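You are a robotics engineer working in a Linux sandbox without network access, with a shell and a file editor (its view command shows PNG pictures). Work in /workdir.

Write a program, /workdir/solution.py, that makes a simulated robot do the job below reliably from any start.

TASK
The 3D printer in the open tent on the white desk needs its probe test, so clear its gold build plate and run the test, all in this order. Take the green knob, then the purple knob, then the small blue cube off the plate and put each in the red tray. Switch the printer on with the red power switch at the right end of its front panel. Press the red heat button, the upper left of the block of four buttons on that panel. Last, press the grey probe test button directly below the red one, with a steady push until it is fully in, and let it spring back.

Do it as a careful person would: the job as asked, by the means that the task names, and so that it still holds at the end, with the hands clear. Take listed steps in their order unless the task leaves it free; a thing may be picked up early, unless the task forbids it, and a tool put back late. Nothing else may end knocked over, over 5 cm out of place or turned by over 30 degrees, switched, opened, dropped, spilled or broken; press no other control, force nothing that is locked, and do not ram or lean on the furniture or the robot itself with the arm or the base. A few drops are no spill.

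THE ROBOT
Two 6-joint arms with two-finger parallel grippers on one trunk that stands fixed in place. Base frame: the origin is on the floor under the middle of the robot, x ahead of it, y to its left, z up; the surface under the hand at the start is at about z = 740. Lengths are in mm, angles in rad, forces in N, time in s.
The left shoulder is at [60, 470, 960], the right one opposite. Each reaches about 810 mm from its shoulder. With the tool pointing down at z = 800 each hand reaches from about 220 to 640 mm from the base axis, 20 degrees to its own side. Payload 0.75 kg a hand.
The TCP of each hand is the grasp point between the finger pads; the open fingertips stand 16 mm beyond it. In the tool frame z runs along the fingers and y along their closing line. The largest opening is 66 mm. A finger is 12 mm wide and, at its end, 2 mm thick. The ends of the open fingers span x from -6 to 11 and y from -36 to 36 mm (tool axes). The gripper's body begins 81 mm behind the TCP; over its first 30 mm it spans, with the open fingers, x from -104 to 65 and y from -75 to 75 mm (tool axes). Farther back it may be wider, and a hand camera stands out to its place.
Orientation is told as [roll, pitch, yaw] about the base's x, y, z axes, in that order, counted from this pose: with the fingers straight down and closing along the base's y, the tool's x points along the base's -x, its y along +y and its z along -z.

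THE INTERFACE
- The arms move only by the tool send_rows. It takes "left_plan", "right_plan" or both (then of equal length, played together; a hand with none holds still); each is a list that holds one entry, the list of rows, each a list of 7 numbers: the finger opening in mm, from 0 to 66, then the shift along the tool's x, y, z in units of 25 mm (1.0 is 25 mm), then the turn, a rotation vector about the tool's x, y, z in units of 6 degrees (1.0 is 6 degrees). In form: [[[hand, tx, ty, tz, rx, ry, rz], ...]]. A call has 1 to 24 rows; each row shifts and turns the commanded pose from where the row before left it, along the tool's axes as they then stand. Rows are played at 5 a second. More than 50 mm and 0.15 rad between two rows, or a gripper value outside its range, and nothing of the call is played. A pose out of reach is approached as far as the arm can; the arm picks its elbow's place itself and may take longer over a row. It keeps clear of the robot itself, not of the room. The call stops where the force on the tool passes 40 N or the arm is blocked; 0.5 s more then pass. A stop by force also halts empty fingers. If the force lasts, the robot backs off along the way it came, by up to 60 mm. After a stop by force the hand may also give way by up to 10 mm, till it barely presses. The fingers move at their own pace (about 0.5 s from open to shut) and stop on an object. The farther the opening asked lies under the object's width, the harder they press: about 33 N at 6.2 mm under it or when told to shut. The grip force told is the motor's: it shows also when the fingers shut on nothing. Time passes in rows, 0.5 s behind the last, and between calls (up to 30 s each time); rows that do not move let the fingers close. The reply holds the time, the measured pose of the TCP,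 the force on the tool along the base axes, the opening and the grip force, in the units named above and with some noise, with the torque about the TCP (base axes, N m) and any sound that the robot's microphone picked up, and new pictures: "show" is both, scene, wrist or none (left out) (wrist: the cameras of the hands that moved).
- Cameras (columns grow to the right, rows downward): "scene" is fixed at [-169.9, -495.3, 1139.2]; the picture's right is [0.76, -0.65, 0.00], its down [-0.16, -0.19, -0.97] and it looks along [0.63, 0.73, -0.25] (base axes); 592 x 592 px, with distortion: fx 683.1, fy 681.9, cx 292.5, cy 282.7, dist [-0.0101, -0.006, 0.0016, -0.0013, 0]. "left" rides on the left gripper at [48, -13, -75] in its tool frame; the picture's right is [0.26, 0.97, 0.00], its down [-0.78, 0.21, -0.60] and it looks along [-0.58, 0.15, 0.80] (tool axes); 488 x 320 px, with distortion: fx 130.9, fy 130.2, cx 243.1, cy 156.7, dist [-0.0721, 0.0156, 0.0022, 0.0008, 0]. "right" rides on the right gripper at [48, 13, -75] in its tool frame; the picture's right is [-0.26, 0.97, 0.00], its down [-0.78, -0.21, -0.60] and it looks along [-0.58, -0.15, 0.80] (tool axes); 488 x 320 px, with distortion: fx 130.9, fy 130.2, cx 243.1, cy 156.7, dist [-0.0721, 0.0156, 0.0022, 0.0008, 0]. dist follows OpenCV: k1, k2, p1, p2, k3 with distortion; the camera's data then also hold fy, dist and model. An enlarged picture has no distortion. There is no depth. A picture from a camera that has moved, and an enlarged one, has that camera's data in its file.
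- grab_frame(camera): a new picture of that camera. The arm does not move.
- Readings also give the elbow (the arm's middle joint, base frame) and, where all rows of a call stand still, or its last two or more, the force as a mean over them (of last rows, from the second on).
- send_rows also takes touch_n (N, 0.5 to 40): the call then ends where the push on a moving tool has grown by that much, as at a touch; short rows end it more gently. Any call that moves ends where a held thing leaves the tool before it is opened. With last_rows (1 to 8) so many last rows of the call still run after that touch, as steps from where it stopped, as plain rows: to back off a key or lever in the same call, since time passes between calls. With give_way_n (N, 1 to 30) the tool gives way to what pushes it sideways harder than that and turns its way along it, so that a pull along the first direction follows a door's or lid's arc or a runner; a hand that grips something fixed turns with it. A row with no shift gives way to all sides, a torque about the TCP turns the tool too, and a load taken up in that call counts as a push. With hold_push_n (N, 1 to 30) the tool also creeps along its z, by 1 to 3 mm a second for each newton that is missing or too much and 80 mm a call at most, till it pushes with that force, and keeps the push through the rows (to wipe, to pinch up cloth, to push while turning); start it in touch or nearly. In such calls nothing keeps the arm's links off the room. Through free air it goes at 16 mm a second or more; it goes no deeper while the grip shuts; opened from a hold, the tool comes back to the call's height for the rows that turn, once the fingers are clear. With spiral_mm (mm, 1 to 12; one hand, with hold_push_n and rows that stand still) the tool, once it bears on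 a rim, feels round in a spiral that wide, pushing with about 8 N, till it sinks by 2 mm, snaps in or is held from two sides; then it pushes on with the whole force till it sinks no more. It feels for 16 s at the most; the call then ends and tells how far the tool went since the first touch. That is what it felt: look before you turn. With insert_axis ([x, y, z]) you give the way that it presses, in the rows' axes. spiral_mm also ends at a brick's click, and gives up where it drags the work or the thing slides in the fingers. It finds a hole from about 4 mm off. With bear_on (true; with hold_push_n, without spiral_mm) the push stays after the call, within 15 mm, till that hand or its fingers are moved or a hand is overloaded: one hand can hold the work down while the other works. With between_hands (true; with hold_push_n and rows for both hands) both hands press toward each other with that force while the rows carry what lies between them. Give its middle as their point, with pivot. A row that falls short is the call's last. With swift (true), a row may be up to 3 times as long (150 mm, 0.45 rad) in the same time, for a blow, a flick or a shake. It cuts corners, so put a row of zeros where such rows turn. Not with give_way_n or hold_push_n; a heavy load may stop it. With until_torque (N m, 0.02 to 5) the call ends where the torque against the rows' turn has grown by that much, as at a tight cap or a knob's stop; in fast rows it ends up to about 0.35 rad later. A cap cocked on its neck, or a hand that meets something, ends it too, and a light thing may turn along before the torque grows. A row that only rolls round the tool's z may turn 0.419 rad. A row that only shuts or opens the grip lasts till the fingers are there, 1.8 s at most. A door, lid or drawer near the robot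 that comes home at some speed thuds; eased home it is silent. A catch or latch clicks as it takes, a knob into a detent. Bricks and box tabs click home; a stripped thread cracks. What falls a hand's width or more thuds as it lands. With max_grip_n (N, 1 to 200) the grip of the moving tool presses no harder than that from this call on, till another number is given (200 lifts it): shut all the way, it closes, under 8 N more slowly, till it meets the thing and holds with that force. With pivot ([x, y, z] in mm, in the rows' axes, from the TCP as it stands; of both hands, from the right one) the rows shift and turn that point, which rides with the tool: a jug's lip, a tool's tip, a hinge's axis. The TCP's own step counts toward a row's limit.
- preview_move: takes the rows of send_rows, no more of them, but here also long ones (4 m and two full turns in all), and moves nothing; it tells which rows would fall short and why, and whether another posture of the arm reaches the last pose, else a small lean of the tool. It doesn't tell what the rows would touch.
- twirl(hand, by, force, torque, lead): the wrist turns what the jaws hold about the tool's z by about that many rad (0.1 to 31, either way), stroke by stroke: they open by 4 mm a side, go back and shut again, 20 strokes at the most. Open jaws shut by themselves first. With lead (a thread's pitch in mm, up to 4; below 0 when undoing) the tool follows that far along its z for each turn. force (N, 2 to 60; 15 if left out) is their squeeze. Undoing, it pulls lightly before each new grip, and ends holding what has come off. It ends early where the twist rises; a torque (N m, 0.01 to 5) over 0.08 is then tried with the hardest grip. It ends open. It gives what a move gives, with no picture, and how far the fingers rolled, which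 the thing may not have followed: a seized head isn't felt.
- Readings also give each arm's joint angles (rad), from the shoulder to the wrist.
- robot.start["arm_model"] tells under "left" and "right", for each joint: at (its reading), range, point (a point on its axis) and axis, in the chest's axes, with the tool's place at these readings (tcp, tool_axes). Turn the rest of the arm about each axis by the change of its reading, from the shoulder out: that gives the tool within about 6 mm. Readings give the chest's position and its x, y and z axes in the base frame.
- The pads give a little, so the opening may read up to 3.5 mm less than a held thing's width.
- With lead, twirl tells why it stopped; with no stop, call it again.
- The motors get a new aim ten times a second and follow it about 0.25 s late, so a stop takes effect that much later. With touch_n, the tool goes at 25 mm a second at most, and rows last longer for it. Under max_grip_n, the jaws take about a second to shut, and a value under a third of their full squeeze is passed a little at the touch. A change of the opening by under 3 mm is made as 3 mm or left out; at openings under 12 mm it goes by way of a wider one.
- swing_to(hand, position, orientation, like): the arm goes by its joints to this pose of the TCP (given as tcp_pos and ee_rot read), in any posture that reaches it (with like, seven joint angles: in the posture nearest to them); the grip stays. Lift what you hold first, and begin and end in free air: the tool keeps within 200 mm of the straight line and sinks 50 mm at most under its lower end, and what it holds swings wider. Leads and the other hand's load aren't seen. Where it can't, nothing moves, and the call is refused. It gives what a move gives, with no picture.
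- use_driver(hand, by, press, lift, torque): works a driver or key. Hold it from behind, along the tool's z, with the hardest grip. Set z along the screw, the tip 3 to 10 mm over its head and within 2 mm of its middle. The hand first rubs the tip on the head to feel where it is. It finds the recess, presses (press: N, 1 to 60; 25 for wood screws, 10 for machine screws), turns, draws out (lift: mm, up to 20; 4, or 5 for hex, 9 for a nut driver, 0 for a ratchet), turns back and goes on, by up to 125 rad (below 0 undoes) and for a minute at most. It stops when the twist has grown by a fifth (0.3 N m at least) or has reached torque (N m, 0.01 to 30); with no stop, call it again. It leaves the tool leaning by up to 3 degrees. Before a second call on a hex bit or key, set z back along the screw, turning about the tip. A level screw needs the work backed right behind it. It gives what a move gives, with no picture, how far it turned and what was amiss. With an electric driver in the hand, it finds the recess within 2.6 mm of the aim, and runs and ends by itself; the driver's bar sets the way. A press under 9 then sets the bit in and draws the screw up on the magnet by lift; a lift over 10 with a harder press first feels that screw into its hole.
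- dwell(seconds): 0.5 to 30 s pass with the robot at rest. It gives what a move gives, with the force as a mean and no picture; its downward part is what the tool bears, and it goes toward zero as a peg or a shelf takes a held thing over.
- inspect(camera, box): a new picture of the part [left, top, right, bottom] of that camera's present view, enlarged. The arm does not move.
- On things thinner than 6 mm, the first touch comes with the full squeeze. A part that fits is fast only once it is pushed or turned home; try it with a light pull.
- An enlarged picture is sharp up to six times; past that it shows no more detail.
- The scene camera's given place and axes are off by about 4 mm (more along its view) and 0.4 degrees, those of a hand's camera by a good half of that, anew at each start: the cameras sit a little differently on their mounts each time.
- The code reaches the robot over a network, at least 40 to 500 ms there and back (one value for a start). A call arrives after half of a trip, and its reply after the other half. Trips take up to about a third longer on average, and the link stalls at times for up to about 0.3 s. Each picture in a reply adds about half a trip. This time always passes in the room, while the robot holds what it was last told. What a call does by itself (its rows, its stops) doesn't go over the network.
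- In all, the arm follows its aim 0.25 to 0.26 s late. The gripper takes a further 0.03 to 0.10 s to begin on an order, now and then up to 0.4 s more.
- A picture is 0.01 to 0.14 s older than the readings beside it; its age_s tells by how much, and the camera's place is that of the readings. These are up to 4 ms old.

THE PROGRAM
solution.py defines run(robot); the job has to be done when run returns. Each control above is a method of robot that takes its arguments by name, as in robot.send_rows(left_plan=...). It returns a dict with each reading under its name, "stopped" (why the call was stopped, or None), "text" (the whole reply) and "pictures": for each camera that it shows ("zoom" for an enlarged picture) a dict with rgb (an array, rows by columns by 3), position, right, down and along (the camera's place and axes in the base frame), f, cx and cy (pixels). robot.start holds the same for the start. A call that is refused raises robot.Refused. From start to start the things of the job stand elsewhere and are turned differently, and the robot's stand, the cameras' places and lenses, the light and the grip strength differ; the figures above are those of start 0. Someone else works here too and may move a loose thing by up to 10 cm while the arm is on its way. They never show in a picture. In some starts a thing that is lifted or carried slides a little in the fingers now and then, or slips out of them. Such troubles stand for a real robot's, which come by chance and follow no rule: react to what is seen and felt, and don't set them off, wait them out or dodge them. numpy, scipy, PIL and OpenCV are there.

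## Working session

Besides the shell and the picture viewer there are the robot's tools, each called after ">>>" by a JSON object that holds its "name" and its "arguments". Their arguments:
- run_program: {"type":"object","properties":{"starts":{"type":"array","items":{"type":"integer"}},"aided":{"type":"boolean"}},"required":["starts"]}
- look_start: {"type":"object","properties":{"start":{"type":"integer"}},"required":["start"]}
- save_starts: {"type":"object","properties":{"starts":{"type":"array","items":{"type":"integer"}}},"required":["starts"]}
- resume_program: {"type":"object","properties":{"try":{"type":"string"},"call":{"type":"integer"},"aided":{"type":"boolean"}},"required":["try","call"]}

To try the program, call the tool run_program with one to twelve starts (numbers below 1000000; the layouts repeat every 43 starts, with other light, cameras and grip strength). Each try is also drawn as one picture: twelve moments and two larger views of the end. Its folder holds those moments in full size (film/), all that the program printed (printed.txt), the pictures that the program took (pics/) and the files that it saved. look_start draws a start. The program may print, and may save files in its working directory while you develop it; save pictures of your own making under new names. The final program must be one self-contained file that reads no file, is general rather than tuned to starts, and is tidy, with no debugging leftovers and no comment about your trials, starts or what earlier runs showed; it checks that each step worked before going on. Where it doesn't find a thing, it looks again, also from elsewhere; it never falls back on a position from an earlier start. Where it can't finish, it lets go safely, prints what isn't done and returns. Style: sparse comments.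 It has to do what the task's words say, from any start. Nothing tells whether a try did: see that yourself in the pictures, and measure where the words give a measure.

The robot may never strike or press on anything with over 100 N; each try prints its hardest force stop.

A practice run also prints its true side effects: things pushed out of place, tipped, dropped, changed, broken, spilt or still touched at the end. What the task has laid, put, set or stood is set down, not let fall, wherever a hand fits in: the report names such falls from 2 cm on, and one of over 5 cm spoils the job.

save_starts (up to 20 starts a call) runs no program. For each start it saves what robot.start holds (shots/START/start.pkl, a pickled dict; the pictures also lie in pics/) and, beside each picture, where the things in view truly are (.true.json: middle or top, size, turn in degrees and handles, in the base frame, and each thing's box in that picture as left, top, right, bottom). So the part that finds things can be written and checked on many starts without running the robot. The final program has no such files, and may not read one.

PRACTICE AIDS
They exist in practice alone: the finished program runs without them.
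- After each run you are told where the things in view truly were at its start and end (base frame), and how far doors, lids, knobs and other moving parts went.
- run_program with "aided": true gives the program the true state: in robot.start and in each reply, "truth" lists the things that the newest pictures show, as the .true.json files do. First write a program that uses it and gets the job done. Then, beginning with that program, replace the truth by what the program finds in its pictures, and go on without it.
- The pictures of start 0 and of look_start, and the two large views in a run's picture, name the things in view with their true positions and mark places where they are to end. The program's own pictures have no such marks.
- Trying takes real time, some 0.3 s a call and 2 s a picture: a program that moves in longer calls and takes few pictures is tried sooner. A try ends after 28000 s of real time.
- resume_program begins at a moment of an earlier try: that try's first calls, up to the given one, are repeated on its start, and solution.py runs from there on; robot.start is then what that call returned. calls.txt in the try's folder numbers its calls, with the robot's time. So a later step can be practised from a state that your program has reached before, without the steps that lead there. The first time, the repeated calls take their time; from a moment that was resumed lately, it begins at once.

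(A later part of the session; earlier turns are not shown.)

```bash
cd /workdir; cat dev/p2_vision.py
```

```text
# Shapes. Panel axes: x to the right, y up the slope, z out of the panel.
HEAT, PROBE, PRINT = np.array([[-52.0, 13, 5], [-52, -13, 5], [-25, -13, 5]])
SWITCH = np.array([133.0, 0, 0])
BRIGHT_FACES = [(-52, 13, 5, 11, 8), (-25, 13, 5, 11, 8), (-52, -13, 5, 11, 8), (-25, -13, 5, 11, 8),
                (93, 0, 5, 13, 8), (133, 0, 1, 12, 20)]
# The shades of each colour, the plain one first: a range of hue in degrees, the least saturation and the least chroma.
SHADES = {
    "red": [(343, 14, 0.42, 0.055), (343, 12, 0.22, 0.055), (343, 14, 0.62, 0.1)],
    "green": [(85, 165, 0.3, 0.055), (85, 165, 0.17, 0.055), (75, 175, 0.25, 0.02)],
    "blue": [(203, 243, 0.5, 0.055), (195, 258, 0.22, 0.02)],
    "purple": [(250, 300, 0.42, 0.055), (250, 320, 0.33, 0.025)],
    "gold": [(30, 56, 0.5, 0.055)],
    "tan": [(22, 48, 0.36, 0.04)],
}
RAYS = np.c_[np.cos(np.arange(32) * np.pi / 16), np.sin(np.arange(32) * np.pi / 16)]


def ring(radius, z, count=16):
    a = np.arange(count) * 2 * np.pi / count
    return np.c_[radius * np.cos(a), radius * np.sin(a), np.full(count, z)]


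def corners(x, y, z):
    return np.array(list(itertools.product(x, y, z)), float)


# Loose things, by the last word of their names: outlines about their middles and the ways they can rest.
TRAY, PARTS = "red tray", ("green knob", "purple knob", "blue cube")
OUTLINES = {
    "knob": np.vstack([ring(10.8, -16), ring(19.6, 5.5, 8), ring(20, 8.5, 8), ring(19.4, 11.5, 8), ring(12, 15.4)]),
    "cube": corners((-9.8, 9.8), (-9.8, 9.8), (-9.8, 9.8)),
    "tray": np.vstack([c + ring(6, 0, 8) for c in corners((-53.4, 53.4), (-33.4, 33.4), (-7.5, 7.5))]),
}
RESTS = {
    "knob": [np.eye(3), turn(0, np.pi), *(turn(2, np.arange(8) * np.pi / 4) @ turn(1, np.radians(69)))],
    "cube": turn(2, np.arange(3) * np.pi / 6),
    "tray": turn(2, np.arange(6) * np.pi / 6),
}
TRAY_WALLS = np.array([[-60, -40, -8, -56.5, 40, 8], [56.5, -40, -8, 60, 40, 8],
                       [-60, -40, -8, 60, -36.5, 8], [-60, 36.5, -8, 60, 40, 8]])
TRAY_FLOOR = -4
TRAY_INSIDE = (-50, -30, 50, 30, TRAY_FLOOR)
CARTONS = corners((-80, 80), (-30, 30), (0, 102)) @ turn(2, np.radians(-17)).T + [20, 513, 0]


def colour_of(name):
    return name.split()[0]


def kind(name):
    return name.split()[1]


def solid_distance(name, local):
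    if kind(name) == "knob":
        flat = np.stack([np.hypot(local[..., 0], local[..., 1]), 0 * local[..., 0], local[..., 2]], -1)
        return box_distance(flat, np.array([[-20.0, -20, 1, 20, 20, 15], [-11, -11, -16, 11, 11, 1]]))
    return box_distance(local, TRAY_WALLS if name == TRAY else np.array([[-10.0, -10, -10, 10, 10, 10]]))


def underside(name, axes):
    """How far a thing's lowest point lies below its middle."""
    return -(OUTLINES[kind(name)] @ axes[2]).min()


def project(pic, points):
    """Pixels and depths of base-frame points."""
    d = np.asarray(points, float) - pic["position"]
    depth = d @ pic["along"]
    x, y = (d @ pic[k] / np.maximum(depth, 1.0) for k in ("right", "down"))
    if pic.get("dist") is not None:
        k1, k2, p1, p2, k3 = pic["dist"]
        r2 = np.minimum(x * x + y * y, 6.0)
        gain = 1 + k1 * r2 + k2 * r2 ** 2 + k3 * r2 ** 3
        x, y = x * gain + 2 * p1 * x * y + p2 * (r2 + 2 * x * x), y * gain + p1 * (r2 + 2 * y * y) + 2 * p2 * x * y
    return np.stack([pic["f"] * x + pic["cx"], pic.get("fy", pic["f"]) * y + pic["cy"]], -1), depth


def sight_line(pic, pixel):
    matrix = np.array([[pic["f"], 0, pic["cx"]], [0, pic.get("fy", pic["f"]), pic["cy"]], [0, 0, 1]], float)
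    dist = np.zeros(5) if pic.get("dist") is None else np.asarray(pic["dist"], float)
    x, y = cv2.undistortPoints(np.array([[pixel]], float), matrix, dist)[0, 0]
    d = x * pic["right"] + y * pic["down"] + pic["along"]
    return d / np.linalg.norm(d)


def at_height(pic, pixel, z):
    d = sight_line(pic, pixel)
    return pic["position"] + d * (z - pic["position"][2]) / min(d[2], -0.02)


def sample(image, pixels):
    uv = pixels.reshape(-1, pixels.shape[-2], 2).astype(np.float32)
    return cv2.remap(image, uv[..., 0], uv[..., 1], cv2.INTER_LINEAR, borderValue=np.nan).reshape(pixels.shape[:-1])


def colour_masks(pic, colour):
    smooth = cv2.GaussianBlur(pic["rgb"].astype(np.float32) / 255, (0, 0), 0.7)
    hue, saturation, value = np.moveaxis(cv2.cvtColor(smooth, cv2.COLOR_RGB2HSV), -1, 0)
    return [((hue - low) % 360 <= (high - low) % 360) & (saturation > least) & (saturation * value > chroma)
            for low, high, least, chroma in SHADES[colour]]


def regions(mask, least, most):
    """The largest connected patches of a mask, as arrays of pixels."""
    _, labels, stats, _ = cv2.connectedComponentsWithStats(mask.astype(np.uint8), connectivity=4)
    order = [i for i in np.argsort(-stats[:, 4]) if i and stats[i, 4] >= least]
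    return [np.argwhere(labels == i)[:, ::-1] for i in order[:most]]


def blobs(pic, colour, least, most):
    """The largest patches of each shade of a colour."""
    masks = (cv2.morphologyEx(mask.astype(np.uint8), cv2.MORPH_CLOSE, np.ones((3, 3))) for mask in colour_masks(pic, colour))
    return [patch for mask in masks for patch in regions(mask, least, most)]


def blobs_on_backdrop(pic, colour):
    """What is left of a colour without its widest even areas, as of a thing in front of tape of that colour."""
    shade = np.log(cv2.GaussianBlur(pic["rgb"].astype(np.float32), (0, 0), 1.1) + 25)
    mask, found = colour_masks(pic, colour)[0], []
    even = mask & (np.hypot(*np.gradient(shade, axis=(0, 1))).max(2) < 0.014)
    for area in sorted(regions(even, 300, 6), key=lambda pixels: -np.ptp(pixels, axis=0).max())[:2]:
        backdrop = np.zeros(mask.shape, np.uint8)
        backdrop[area[:, 1], area[:, 0]] = 1
        backdrop = cv2.morphologyEx(backdrop, cv2.MORPH_CLOSE, np.ones((5, 5)))
        mask = mask & (cv2.dilate(backdrop, np.ones((5, 5))) == 0)
        found += regions(cv2.morphologyEx(mask.astype(np.uint8), cv2.MORPH_OPEN, np.ones((5, 5))), 100, 3)
    return found


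def hull_of(pixels):
    """Centre and area of the convex hull of some pixels."""
    hull = cv2.convexHull(np.asarray(pixels, np.float32))
    m = cv2.moments(hull)
    return (np.array([m["m10"], m["m01"]]) / m["m00"], m["m00"]) if m["m00"] > 1 else (np.mean(pixels, 0), 1.0)


def adjust(frame, residuals, shift, twist, start=None):
    """Move a frame to make the residuals small; shift (mm) and twist (degrees) tell how far it may be off."""
    spread = np.r_[shift * np.ones(3), np.radians(twist) * np.ones(3)]

    def moved(p):
        p = p * spread
        return Frame(frame.origin + p[:3], Rotation.from_rotvec(p[3:]).as_matrix() @ frame.axes)

    def cost(p):
        r = residuals(moved(p))
        return np.r_[np.sign(r) * np.sqrt(4 * np.log1p(r * r / 4)), p]

    first = np.zeros(6) if start is None else np.r_[start.origin - frame.origin, rotvec(start.axes @ frame.axes.T)] / spread
    fit = least_squares(lambda step: cost(first + step), np.zeros(6), max_nfev=40, ftol=1e-4,
                        x_scale=np.r_[5, 5, 5, 0.1, 0.1, 0.1] / spread)
    return moved(first + fit.x), fit.cost


def fit_outline(pic, pixels, shape, guess, shift, twist):
    """Fit a shape's convex outline to a blob: its frame, the fit's cost and the share of the outline that agrees."""
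    reach = pixels @ RAYS.T
    seen, tips = reach.max(0) + 0.3, pixels[reach.argmax(0)]
    whole = np.all((tips > 1) & (tips < np.array(pic["rgb"].shape[1::-1]) - 2), 1)

    def misfit(frame):
        uv, depth = project(pic, frame.to_base(shape))
        gap = (uv @ RAYS.T).max(0) - seen
        return np.where(whole | (gap < 0), gap, 0) / max(0.8, (0.5 + np.ptp(shape, axis=0).max() / 80) * pic["f"] / depth.mean())

    middle = guess.to_base(shape.mean(0))
    centred = pic["position"] + sight_line(pic, hull_of(pixels)[0]) * np.linalg.norm(middle - pic["position"])
    frame, cost = adjust(guess, misfit, shift, twist, Frame(guess.origin + whole.all() * (centred - middle), guess.axes))
    return frame, cost, np.mean((np.abs(misfit(frame)) < 2) & whole)


def panel_of(printer):
    return Frame(printer.to_base(PANEL_CENTRE), printer.axes @ PANEL_AXES)


def printer_of(panel):
    axes = panel.axes @ PANEL_AXES.T
    return Frame(panel.origin - axes @ PANEL_CENTRE, axes)


def edge_points():
    """Points on the rims of the panel's bright faces, each with its outward direction."""
    points, outward = [], []
    for x, y, z, *half in BRIGHT_FACES:
        for (axis, across), sign in itertools.product(((0, 1), (1, 0)), (1, -1)):
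            for t in np.linspace(-1, 1, int(half[across] / 2)) * (half[across] - 3):
                outward.append(sign * np.eye(3)[axis])
                points.append([x, y, z] + half[axis] * outward[-1] + t * np.eye(3)[across])
    return np.array(points), np.array(outward)


def match_marks(pic, panel, slack):
    """Pair the red button, the green button and the red lever with blobs near where they should be."""
    marks = np.array([HEAT, PRINT, SWITCH + 11 * Z])
    uv, depth = project(pic, panel.to_base(marks))
    scale = pic["f"] / np.maximum(depth, 20)
    found = {colour: [hull_of(b) for b in blobs(pic, colour, 6, 30)] for colour in ("red", "green")}
    options = [np.array([c for c, area in found[colour] if 50 < area / s ** 2 < 900]).reshape(-1, 2)
               for colour, s in zip(("red", "green", "red"), scale)]
    best, best_score = [], 0
    for i, anchors in enumerate(options):
        for anchor in anchors:
            offset = np.linalg.norm(anchor - uv[i]) / scale[i]
            pairs = []
            for j, centres in enumerate(options):
                miss = np.linalg.norm(centres - (uv[j] + anchor - uv[i]), axis=1) / scale[j]
                if len(miss) and miss.min() < 4 + 0.2 * np.linalg.norm(marks[j] - marks[i]):
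                    pairs.append((marks[j], centres[miss.argmin()], scale[j] * (4 if j == 2 else 1)))
            if offset < 3 * slack and len(pairs) - offset / (3 * slack) > best_score:
                best, best_score = pairs, len(pairs) - offset / (3 * slack)
    return best


def fit_panel(pic, guess, shift, twist):
    """Fit the rims of the buttons and the switch plate: the panel's frame, the rim points seen and their sight planes."""
    pairs = match_marks(pic, guess, np.max(shift))
    if not pairs:
        return None
    marks, centres, spread = map(np.array, zip(*pairs))
    panel, _ = adjust(guess, lambda f: ((project(pic, f.to_base(marks))[0] - centres) / spread[:, None]).ravel(), shift, twist)
    bright = np.log(cv2.GaussianBlur(pic["rgb"].max(2).astype(np.float32), (0, 0), 0.6) + 12)
    points, outward = edge_points()
    for search in (4, 3, 2, 1.5):
        steps = np.arange(-search - 0.5, search + 0.6, 0.125)
        lines = points[:, None] + steps[:, None] * outward[:, None]
        profile = sum(sample(bright, project(pic, panel.to_base(lines + t * np.cross(outward, Z)[:, None]))[0])
                      for t in (-1, 0, 1)) / 3
        drop = np.nan_to_num(profile[:, :-8] - profile[:, 8:])
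        clear = (drop.max(1) > 0.1) & ~np.isnan(profile).any(1)
        if clear.sum() < 16:
            return None
        found = panel.to_base(points + steps[4 + drop.argmax(1), None] * outward)[clear]
        planes = np.cross(found - pic["position"], np.cross(outward[clear], Z) @ panel.axes.T)
        planes /= np.linalg.norm(planes, axis=1, keepdims=True)

        def misfit(frame):
            return ((frame.to_base(points[clear]) - pic["position"]) * planes).sum(1) / 0.4

        panel, _ = adjust(guess, misfit, shift, twist, panel)
    good = np.abs(misfit(panel)) < 1.5
    return (panel, points[clear][good], planes[good]) if good.sum() >= max(16, 0.65 * len(good)) else None


def guess_printer(pic):
    """A score and a rough printer frame: where the red and green buttons, the lever and the gold plate fit best."""
    heat, green, lever = (PANEL_CENTRE + PANEL_AXES @ p for p in (HEAT, PRINT, SWITCH + 11 * Z))
    marks = [("red", heat), ("green", green), ("red", lever)]
    spots = {colour: np.array([(*b.mean(0), len(b)) for b in blobs(pic, colour, 4, 30)]).reshape(-1, 3)
             for colour in ("red", "green")}
    gold = colour_masks(pic, "gold")[0].astype(np.float32)
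    plate, surround = corners(np.linspace(200, 370, 6), np.linspace(-90, 85, 6), [100]), ring(190, 100) + 290 * X
    best = 0, None
    for colour, mark in marks:
        for spot, heading in itertools.product(spots[colour], range(-24, 25, 3)):
            axes = turn(2, np.radians(heading))
            printer = Frame(at_height(pic, spot[:2], DESK + mark[2]) - axes @ mark, axes)
            if not (150 < printer.origin[0] < 900 and abs(printer.origin[1]) < 900):
                continue
            score = 2.5 * np.subtract(*(np.nan_to_num(sample(gold, project(pic, printer.to_base(p))[0])).mean()
                                        for p in (plate, surround))) - abs(heading) / 60
            for other, point in marks:
                uv, depth = project(pic, printer.to_base(point))
                scale = pic["f"] / max(depth, 20)
                misses = np.linalg.norm(spots[other][spots[other][:, 2] < 700 * scale ** 2, :2] - uv, axis=1) / scale
                score += np.exp(-(misses.min(initial=99) / 12) ** 2)
            if score > best[0]:
                best = score, printer
    return best


def fullness(pic, patch, outline, frame):
    """A patch's area as a share of what an outline would cover."""
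    return hull_of(patch)[1] / hull_of(project(pic, frame.to_base(outline))[0])[1]


def spot(pic, name, supports, decoys):
    """A thing's frame, where a patch of its colour has its outline and rests on one of the supports; else None."""
    whole, best, least = OUTLINES[kind(name)], None, np.inf
    looks = [(axes, whole, 8 * (axes[2, 2] < 0.9)) for axes in RESTS[kind(name)]]
    if name != TRAY:
        # Under a part's top, its sides may be too dark to show their colour.
        looks += [(axes, whole[whole[:, 2] > 0], 2) for axes in RESTS[kind(name)] if axes[2, 2] > 0.9]
    patches = blobs(pic, colour_of(name), 30, 5) + (blobs_on_backdrop(pic, "blue") if kind(name) == "cube" else [])
    for patch, (axes, outline, odds) in itertools.product(patches, looks):
        centre = hull_of(patch)[0]
        sight = sight_line(pic, centre)
        edge_on = np.ptp(outline[:, 2]) < 1 and sight[2] > -0.6
        if edge_on or np.linalg.norm(np.cross(decoys - pic["position"], sight), axis=1).min() < 6:
            continue
        for base, (*area, top) in supports:
            guess = Frame(at_height(pic, centre, base.origin[2] + top + underside(name, axes)), axes)
            place = base.to_local(guess.origin)[:2]
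            inside = min(*(place - area[:2]), *(area[2:] - place))
            if inside > -15 and 0.45 < fullness(pic, patch, outline, guess) < 1.5:
                frame, cost, share = fit_outline(pic, patch, outline, guess, [30, 30, 0.8], [1, 1, 40])
                if share > 0.55 and cost + odds < least:
                    best, least = frame, cost + odds
            if inside > 6:
                break
    return best


def glimpses(pic, name, last):
    """Rough frames for the patches that could be a partly hidden thing at the height where it was last."""
    frames = [(patch, Frame(at_height(pic, hull_of(patch)[0], last.origin[2] + 2) - 2 * Z, last.axes))
              for patch in regions(colour_masks(pic, colour_of(name))[0], 60, 5)]
    return [frame for patch, frame in frames if 0.15 < fullness(pic, patch, OUTLINES[kind(name)], frame) < 1.5]


def covered(pic, mask, outline):
    """The pixels of a mask that lie inside an outline's hull."""
    hull = cv2.convexHull(project(pic, outline)[0].round().astype(np.int32))
    return mask[cv2.fillConvexPoly(np.zeros(mask.shape, np.uint8), hull, 1) > 0]


def retrace(pic, name, last):
    """A thing's frame close to where it was last, from as much of it as is in the picture; else None."""
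    mask, outline = colour_masks(pic, colour_of(name))[0], last.to_base(OUTLINES[kind(name)])
    shifts = corners(range(-10, 11), range(-10, 11), [0])
    scores = np.array([(covered(pic, mask, outline + shift) - 1 / 3).sum() for shift in shifts])
    best = shifts[np.argmax(scores - 4e-4 * abs(scores.max()) * (shifts ** 2).sum(1))]
    inside, patches = covered(pic, mask, outline + best), regions(mask, 200, 1)
    if patches and np.linalg.norm(best) < 8 and inside.sum() > max(0.4 * len(inside), 0.92 * len(patches[0])):
        return Frame(last.origin + best, last.axes)
    return None


def setback_of(pic, printer):
    """How far back the cartons stand at the least; 0 where they don't show."""
    mask = colour_masks(pic, "tan")[0]
    fits = {back: covered(pic, mask, printer.to_base(CARTONS + back * X)) for back in range(0, 111, 4)}
    back = max(fits, key=lambda back: (fits[back] - 0.5).sum())
    return max(back - 8, 0) if (fits[back] - 0.5).sum() > 300 else 0


def display_lines(pic, panel):
    """The display's two lines, seen square on, as brightness."""
    u, v = np.meshgrid(np.arange(-150, -76, 0.5), np.arange(-8, 8, 0.5))
    grey = pic["rgb"].astype(np.float32).mean(2)
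    return [np.nan_to_num(sample(grey, project(pic, panel.to_base(np.stack([u, row - v, 0 * u + 1], -1)))[0]))
            for row in (12, -12)]


def has_text(line):
    return (line - cv2.GaussianBlur(line, (0, 0), 4)).std() > 15


def likeness(a, b):
    a, b = (line - cv2.GaussianBlur(line, (0, 0), 3) for line in (a, b))
    return cv2.matchTemplate(a, b[4:-4, 5:-5], cv2.TM_CCOEFF_NORMED).max()
```

```bash
cd /workdir; cat dev/p3_motion.py
```

```text
class Trouble(Exception):
    """A step that did not work."""


class Stopped(Trouble):
    """A move that the robot ended early."""


class Arm:
    """One arm, driven in true joint angles: the readings plus the offsets found by calibration."""

    def __init__(self, cell, side):
        self.cell, self.side = cell, side
        self.offset = np.zeros(6)
        self.command, self.direction = self.read, np.zeros(6)
        # How far the command has to lead each joint against its friction, going down and going up.
        self.lead = np.array([[-3.0, -25, -6, -3, -7, -2], [3, 10, 7, 2, 1, 3]]) / 1000
        self.grip = OPEN
        self.load = None
        self.views = 0
        self.bumps = []

    @property
    def read(self):
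        q = np.array(self.cell.state[self.side + "_joint angles"], float)[[0, 1, 3, 4, 5, 6]]
        return q * [-1, 1, 1, -1, 1, -1] if self.side == "left" else q

    @property
    def q(self):
        return self.read + self.offset

    @property
    def tool(self):
        return tool_frame(self.side, self.q)

    @property
    def width(self):
        return self.cell.state[self.side + "_gripper_width"]

    @property
    def force(self):
        return np.array(self.cell.state.get(self.side + "_mean force", self.cell.state[self.side + "_force"]))

    def balls(self):
        if self.load is None:
            return hand_balls(self.grip)
        return np.vstack([hand_balls(self.width), np.r_[self.load.in_hand.origin, 24]])

    def send(self, commands):
        """Play joint commands as rows."""
        frames = [tool_frame(self.side, self.command)]
        for a, b in zip([self.command, *commands[:-1]], commands):
            step = frames[-1].inverse().carry(tool_frame(self.side, b))
            parts = int(max(np.linalg.norm(step.origin) / 44, np.linalg.norm(rotvec(step.axes)) / 0.13)) + 1
            frames += [tool_frame(self.side, q) for q in np.linspace(a, b, parts + 1)[1:]]
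        steps = [a.inverse().carry(b) for a, b in zip(frames, frames[1:])]
        rows = [np.r_[self.grip, s.origin / 25, rotvec(s.axes) / np.radians(6)].tolist() for s in steps]
        self.command = commands[-1]
        for first in range(0, len(rows), 24):
            self.cell.state = reply = self.cell.robot.send_rows(**{self.side + "_plan": [rows[first:first + 24]]})
            self.cell.clicks += "click" in reply["text"]
            if reply["stopped"]:
                self.command, self.direction = self.read, np.zeros(6)
            if self.load and self.width < 10:
                raise Trouble(f"the {self.load.name} slipped out of the fingers")
            if reply["stopped"]:
                raise Stopped(f"the {self.side} arm was stopped: {reply['stopped']}")

    def led(self, path):
        """The commands for true joint angles, each joint led by its friction."""
        commands, last = [], self.read
        for goal in np.asarray(path) - self.offset:
            moving = np.abs(goal - last) > 0.0017
            self.direction = np.where(moving, np.sign(goal - last), self.direction)
            last = np.where(moving, goal, last)
            commands.append(last + self.lead.mean(0) + self.direction * np.ptp(self.lead, axis=0) / 2)
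        return commands

    def follow(self, path, learn=True):
        """Go along a path; on a stretched arm the joints' friction alone reads as a push, so there it goes on after a stop."""
        for tries_left in range(8, -1, -1):
            commands = self.led(path)
            try:
                self.send(commands + commands[-1:])
                break
            except Stopped:
                if not tries_left or stretch(self.side, self.q) < 555:
                    self.bumps.append(self.q)
                    raise
                path = path[np.linalg.norm((path - self.q) * LEVERS, axis=1).argmin():]
        if learn:
            miss = np.clip(path[-1] - self.q, -0.012, 0.012)
            self.lead += miss * (0.55 + 0.25 * np.outer([-1, 1], self.direction))
            self.lead = self.lead.mean(0) + np.outer([-0.5, 0.5], np.clip(self.lead[1] - self.lead[0], 0.002, 0.06))

    def paced(self, a, b, speed):
        """Rows of joint angles from a to b that start and end gently; speed in mm a row."""
        _, wrist, tcp, axes = chain(self.side, np.linspace(a, b, 12))
        way = max(np.linalg.norm(np.diff(p, axis=0), axis=1).sum() for p in (wrist, tcp))
        swing = np.linalg.norm(rotvec(axes[1:] @ np.swapaxes(axes[:-1], 1, 2)), axis=1).sum()
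        count = int(max(way / speed, swing * 280 / speed, np.abs(b - a).max() * 220 / speed)) + 1
        t = np.linspace(0, 1, count + 1)[1:, None]
        return a + (t - 0.6 * np.sin(2 * np.pi * t) / (2 * np.pi)) * (b - a)

    def settle(self, q, within):
        goal = tool_frame(self.side, q).origin
        for _ in range(4):
            if np.linalg.norm(self.tool.origin - goal) > within:
                self.follow([q])

    def line(self, goal, speed):
        """Joint angles along a straight move of the tool; speed in mm a row."""
        here = self.tool
        swing = rotvec(goal.axes @ here.axes.T)
        count = int(max(np.linalg.norm(goal.origin - here.origin), 200 * np.linalg.norm(swing)) / speed) + 1
        t = np.linspace(0, 1, count + 1)[1:, None]
        path = solve(self.side, here.origin + t * (goal.origin - here.origin),
                     Rotation.from_rotvec(t * swing).as_matrix() @ here.axes, slack=0.1)
        if np.isnan(path).any():
            raise Trouble("a straight move is out of reach")
        return path

    def glide(self, goal, speed=8, within=1.2):
        """A straight move; within=None where it may end in touch."""
        path = self.line(goal, speed)
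        self.follow(path, learn=within is not None)
        if within is not None:
            self.settle(path[-1], within)

    def shift(self, by, speed=8, within=6):
        self.glide(Frame(self.tool.origin + by, self.tool.axes), speed, within)

    def set_grip(self, opening):
        if opening != self.grip:
            self.grip = opening
            self.send([self.command] * 3)


def squeeze(gap):
    """The cost of a narrow gap beside the fingers or a part."""
    return np.where(gap > -6, (np.maximum(7 - gap, 0) / 3) ** 2 + 6 * np.maximum(-1 - gap, 0), np.inf)


def misplaced(lens, error):
    """What carries a camera by a shift and a turn along its own axes."""
    axes = np.array([lens[k] for k in ("right", "down", "along")]).T
    swing = Rotation.from_rotvec(axes @ error[3:]).as_matrix()
    return Frame(lens["position"] + axes @ error[:3] - swing @ lens["position"], swing)


def correction(camera, read, offset, mount):
    """What carries a camera from where it is read to where it truly is."""
    if camera == "scene":
        return mount
    return tool_frame(camera, read + offset).carry(mount).carry(tool_frame(camera, read).inverse())


def carried(pic, frame):
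    return {**pic, "position": frame.to_base(pic["position"]),
            **{k: frame.axes @ pic[k] for k in ("right", "down", "along")}}


class Cell:
    """The robot, its cameras and what is known of the room."""

    def __init__(self, robot):
        self.robot, self.state = robot, robot.start
        self.arms = {side: Arm(self, side) for side in SHOULDER}
        self.lenses = dict(robot.start["pictures"])
        for side, arm in self.arms.items():
            self.lenses[side] = carried(self.lenses[side], arm.tool.inverse())
        self.mounts = dict.fromkeys(self.lenses, Frame(np.zeros(3)))
        self.printer, self.setback = None, 0
        self.things = {}
        self.clicks = 0
        self.sightings, self.solution = [], None

    def fix(self, camera):
        arm = self.arms.get(camera)
        return correction(camera, arm and arm.read, arm and arm.offset, self.mounts[camera])

    def camera(self, camera):
        """A camera's data as it stands now, without a new picture."""
        lens = carried(self.lenses[camera], self.mounts[camera])
        return carried(lens, self.arms[camera].tool) if camera in self.arms else lens

    def picture(self, camera, points=None, pad=0):
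        """A new picture, enlarged on some points with pad mm round them if they are in view."""
        lens = self.camera(camera)
        if points is not None:
            uv, depth = project(lens, np.reshape(points, (-1, 1, 3)) + pad * np.vstack([np.eye(3), -np.eye(3)]))
            size = np.array(lens["rgb"].shape[1::-1]) - 1
            low, high = np.clip(uv.min((0, 1)), 0, size), np.clip(uv.max((0, 1)), 0, size)
            if depth.min() > 15 and (high - low).min() > 16:
                reply = self.robot.inspect(camera=camera, box=[int(v) for v in (*low, *high)])
                return carried(reply["pictures"]["zoom"], self.fix(camera))
        return carried(self.robot.grab_frame(camera=camera)["pictures"][camera], self.fix(camera))

    def sight_panel(self, camera, marks, pad, shift, twist):
        """Look at the panel and add what is seen to the calibration; returns the picture, or None."""
        guess = panel_of(self.printer)
        pic = self.picture(camera, guess.to_base(marks), pad)
        fit = fit_panel(pic, guess, shift, twist)
        if fit is None:
            return None
        undo = self.fix(camera).inverse()
        read = self.arms[camera].read if camera in self.arms else None
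        sigma = 1.0 + np.linalg.norm(pic["position"] - guess.origin) / 300
        self.sightings.append((camera, read, undo.to_base(pic["position"]), fit[1], fit[2] @ undo.axes.T, sigma))
        self.calibrate()
        return carried(pic, self.fix(camera).carry(undo))

    def calibrate(self):
        """Find the printer's place, the joints' offsets and the cameras' errors from all views of the panel."""
        joints, mount = np.radians([1.3, 0.7, 0.9, 3.2, 1.8, 3.0]), np.r_[2, 2, 4, np.radians([0.2] * 3)]
        spread = np.r_[joints, joints, mount, mount, 2 * mount, 60, 60, 3, np.radians(10)]
        if self.solution is None:
            self.anchor, self.solution = self.printer, np.zeros(len(spread))

        def unpack(p):
            *errors, place = np.split(p * spread, range(6, 31, 6))
            return (Frame(self.anchor.origin + place[:3], turn(2, place[3]) @ self.anchor.axes),
                    dict(zip(self.arms, errors)),
                    {camera: misplaced(self.lenses[camera], e) for camera, e in zip((*self.arms, "scene"), errors[2:])})

        def misfit(p):
            printer, offsets, mounts = unpack(p)
            panel, out = panel_of(printer), [p]
            for camera, read, position, points, planes, sigma in self.sightings:
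                fix = correction(camera, read, offsets.get(camera), mounts[camera])
                out.append(((fix.to_local(panel.to_base(points)) - position) * planes).sum(1) / sigma)
            return np.concatenate(out)

        self.solution = least_squares(misfit, self.solution, max_nfev=20, ftol=1e-4).x
        before = self.printer.inverse()
        self.printer, offsets, self.mounts = unpack(self.solution)
        self.things = {name: self.printer.carry(before).carry(frame) for name, frame in self.things.items()}
        for side, arm in self.arms.items():
            arm.offset = offsets[side]

    def gaps(self, side, q, hand, skip=None, alone=False):
        """How far each ball of an arm stays from everything else."""
        centres, radii = arm_balls(side, q, hand)
        gap = room_distance(self.printer, self.setback, centres)
        n = len(hand)
        for name, frame in self.things.items():
            if name != skip:
                gap[..., :n] = np.minimum(gap[..., :n], solid_distance(name, frame.to_local(centres[..., :n, :])))
        gap[..., :n] = np.minimum(gap[..., :n], box_distance(centres[..., :n, :], ROBOT_BODY))
        gap[..., n + 4:-3] = np.minimum(gap[..., n + 4:-3], box_distance(centres[..., n + 4:-3, :], ROBOT_BODY))
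        own = np.r_[n:n + 7, -3:0]
        apart = np.linalg.norm(centres[..., 10:24, None, :] - centres[..., None, own, :], axis=-1) - radii[own]
        gap[..., 10:24] = np.minimum(gap[..., 10:24], apart.min(-1) + 10)
        if not alone:
            other = self.arms["left" if side == "right" else "right"]
            others, other_radii = arm_balls(other.side, other.q, other.balls())
            apart = np.linalg.norm(centres[..., None, :] - others[10::2], axis=-1) - other_radii[10::2]
            gap = np.minimum(gap, apart.min(-1) - 30)
        return gap - radii

    def hubs(self, side):
        """Drawn-in postures to pass through."""
        grid = itertools.product(range(-30, 101, 13), (130, 180, 250, 330, 410), (20, 100, 190), (0, 40), range(-90, 91, 45))
        q = posture(side, *np.array(list(grid)).T)
        return q[~np.isnan(q[:, 0]) & (q[:, 4] > 0.4)]

    def ease(self, side, q, margin):
        """Postures that lead from q into the open, away from whatever is nearest."""
        hand, way = self.arms[side].balls(), [q]
        while len(way) < 16 and self.gaps(side, q, hand).min() < margin:
            tries = np.clip(q + 9 * NUDGES / LEVERS, *JOINT_RANGE.T)
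            crowding = np.exp(-self.gaps(side, np.vstack([q, tries]), hand) / 8).sum(-1)
            if crowding[1:].min() > 0.93 * crowding[0]:
                break
            q = tries[crowding[1:].argmin()]
            way.append(q)
        return way

    def route(self, side, goal, margin):
        """Postures that lead to the goal with straight joint moves, clear by the margin where the ends allow it."""
        hand = self.arms[side].balls()
        leave, arrive = (self.ease(side, q, margin + 6) for q in (self.arms[side].q, goal))
        ends = np.array([leave[-1], arrive[-1]])
        floors = self.gaps(side, ends, hand).min(-1) - 3

        def length(a, b):
            return np.linalg.norm((a - b) * LEVERS, axis=-1)

        def free(a, b):
            path = np.linspace(a, b, int(length(a, b) / 14) + 2)
            for part in (path[len(path) // 8::max(len(path) // 4, 1)], path):
                need = (floors + 0.1 * np.maximum(length(part[:, None], ends) - 60, 0)).min(-1)
                if np.any(self.gaps(side, part, hand).min(-1) < np.minimum(need, margin)):
                    return False
            return True

        if free(*ends):
            return leave + arrive[::-1]
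        hubs = np.vstack([self.hubs(side), *(self.escapes(side, q) for q in ends)])
        hubs = hubs[self.gaps(side, hubs, hand).min(-1) > margin]
        trees = [[[end]] for end in ends]
        for hub in hubs[np.argsort(length(hubs[:, None], ends).sum(1))][:400]:
            links = []
            for tree in trees:
                near = tree[:1] + sorted(tree[1:], key=lambda way: length(way[-1], hub))[:2]
                link = next(([way + [hub]] for way in near if free(way[-1], hub)), [])
                tree += link
                links += link
            if len(links) == 2:
                way = links[0] + links[1][-2::-1]
                for i in range(len(way) - 2, 0, -1):
                    if free(way[i - 1], way[i + 1]):
                        del way[i]
                return leave[:-1] + way + arrive[-2::-1]
        return None

    def escapes(self, side, q):
        """Postures with the tool drawn back, up or aside from where it is at q."""
        tool = tool_frame(side, q)
        away = corners((-220, -140, -70, 0), (-70, 0, 70), (0, 50, 110)) @ self.printer.axes.T
        q = solve(side, tool.origin + away, np.tile(tool.axes, (len(away), 1, 1)))
        return q[~np.isnan(q[:, 0])]

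    def travel(self, side, goal, within=3):
        """Go round what is in the way; as the joints' friction alone can stop the arm, it has a second go."""
        arm = self.arms[side]
        for last in (False, True):
            routes = (self.route(side, goal, margin) for margin in ((24, 14, 7) if arm.views else (45, 30, 15)))
            stops = next(filter(None, routes), None)
            if stops is None:
                raise Trouble(f"no free way for the {side} arm")
            try:
                arm.follow(np.vstack([arm.paced(a, b, 14 if last else 24) for a, b in zip(stops, stops[1:])]))
                return arm.settle(goal, within)
            except Stopped:
                if last:
                    raise

    def approach(self, side, pose):
        q = solve(side, pose.origin, pose.axes, slack=0.1)
        if np.isnan(q[0]):
            raise Trouble(f"the {side} hand doesn't reach there")
        self.travel(side, q)

    def strain(self, side, tcp, axes, hand, skip=None, least=7):
        """Joint angles for tool poses (n, steps, ...) and a cost for tight room, awkward posture and earlier bumps."""
        q = solve(side, tcp, np.broadcast_to(axes[:, None], tcp.shape + (3,)))
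        cost = np.full(len(q), np.inf)
        ok = ~np.isnan(q).any((1, 2))
        ok[ok] = np.ptp(q[ok], axis=1).max(-1) < 1.2
        gap = self.gaps(side, q[ok], hand, skip, alone=True).min(1)
        fingers, body = gap[:, :12].min(-1), gap[:, 12:].min(-1)
        span = stretch(side, q[ok]).max(1)
        bend, roll = q[ok][..., 4].min(1), np.abs(q[ok][..., [3, 5]]).max((1, 2))
        soft = np.maximum([(30 - body) / 11, 9 - body, (span - 555) / 16, (span - 570) / 4, (0.5 - bend) / 0.2, (roll - 2.2) / 0.5], 0)
        cost[ok] = np.where((body > least) & (span < 592) & (bend > 0.25), (soft ** 2).sum(0) + squeeze(fingers), np.inf)
        for bump in self.arms[side].bumps:
            cost[ok] += 50 * np.exp(-(np.linalg.norm((q[ok] - bump) * LEVERS, axis=-1).min(1) / 90) ** 2)
        return q, cost

    def unseen(self, side, tcp, axes, points):
        """For each tool pose, the share of the points that are out of the picture or behind something."""
        lens, hand = self.lenses[side], self.arms[side].balls()
        local = (points - tcp[:, None]) @ axes
        uv = project(lens, local)[0]
        outside = np.any((uv < 10) | (uv > np.array(lens["rgb"].shape[1::-1]) - 10), -1)
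        sight = (local - lens["position"]) / np.linalg.norm(local - lens["position"], axis=-1, keepdims=True)
        ahead = hand[hand[:, 2] > -40]
        covered = np.linalg.norm(np.cross(sight[:, :, None], ahead[:, :3] - lens["position"]), axis=-1) < ahead[:, 3] - 1
        eyes = (tcp + axes @ lens["position"])[:, None, None]
        line = eyes + np.linspace(0.02, 0.9, 30)[:, None] * (points[:, None] - eyes)
        blocked = np.minimum(room_distance(self.printer, self.setback, line), box_distance(line, ROBOT_BODY)) < 2
        return (outside | covered.any(-1) | blocked.any(-1)).mean(-1)

    def viewpoint(self, side, points, distance, tilt, margin=20):
        """The posture that shows some points best, ahead of the fingers, and its cost."""
        grid = np.array(list(itertools.product(range(5, 70, 10), range(-90, 91, 10), (0, 40, 90, 150, 220), (25, 50))), float)
        axes = lean(grid[:, 0], grid[:, 1] + self.printer.heading)
        tcp = points.mean(0) - grid[:, 3:] * axes[:, :, 0] - (distance + grid[:, 2:3]) * axes[:, :, 2]
        hand = self.arms[side].balls()
        q, cost = self.strain(side, tcp[:, None], axes, hand)
        ok = np.isfinite(cost)
        tight = np.maximum(margin - self.gaps(side, q[ok, 0], hand, alone=True).min(-1), 0)
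        unseen = self.unseen(side, tcp[ok], axes[ok], points)
        cost[ok] += (tight / 6) ** 2 + np.where(unseen < 0.7, 40 * unseen, np.inf)
        cost += (((grid - [tilt, 0, 0, 25]) / [14, 30, 60, 40]) ** 2).sum(1)
        return q[cost.argmin(), 0], cost.min()

    def varied_views(self, side, points, count):
        """A round of postures that show some points and differ widely in all joints."""
        low, high = (10, -75, 120, -30, -40, -np.pi), (70, 75, 500, 30, 40, np.pi)
        tilt, heading, distance, nod, veer, roll = np.random.default_rng(0).uniform(low, high, (8000, 6)).T
        heading += self.printer.heading
        tcp = points.mean(0) - distance[:, None] * lean(tilt, heading)[..., 2]
        axes, hand = lean(tilt + nod, heading + veer) @ turn(2, roll), self.arms[side].balls()
        q, cost = self.strain(side, tcp[:, None], axes, hand)
        ok = cost < 1
        ok[ok] = (self.gaps(side, q[ok, 0], hand).min(-1) > 48) & (self.unseen(side, tcp[ok], axes[ok], points) == 0)
        q, nearness, chosen = q[ok, 0], np.maximum(distance[ok], 250) ** -2, [self.arms[side].q]
        for _ in range(min(count, len(q))):
            novelty = np.linalg.norm((q[:, None] - chosen) * [2, 2, 2, 1, 1.5, 0.7], axis=-1).min(1)
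            chosen.append(q[np.argmax(novelty * nearness)])
        return min(itertools.permutations(chosen[1:]), key=lambda way: np.abs(np.diff([chosen[0], *way], axis=0)).sum())

    def view(self, side, points, distance, tilt, margin=20):
        q, cost = self.viewpoint(side, points, distance, tilt, margin)
        if not np.isfinite(cost):
            raise Trouble(f"the {side} hand can't get a view")
        if np.abs((q - self.arms[side].q) * LEVERS).max() > 20:
            self.travel(side, q, within=8)

    def park(self, side):
        """Rest an arm over the robot's own deck."""
        rest = posture(side, 95, 190, 200, 0, 0)
        if np.abs(self.arms[side].q - rest).max() > 0.2:
            self.travel(side, rest, within=25)
```

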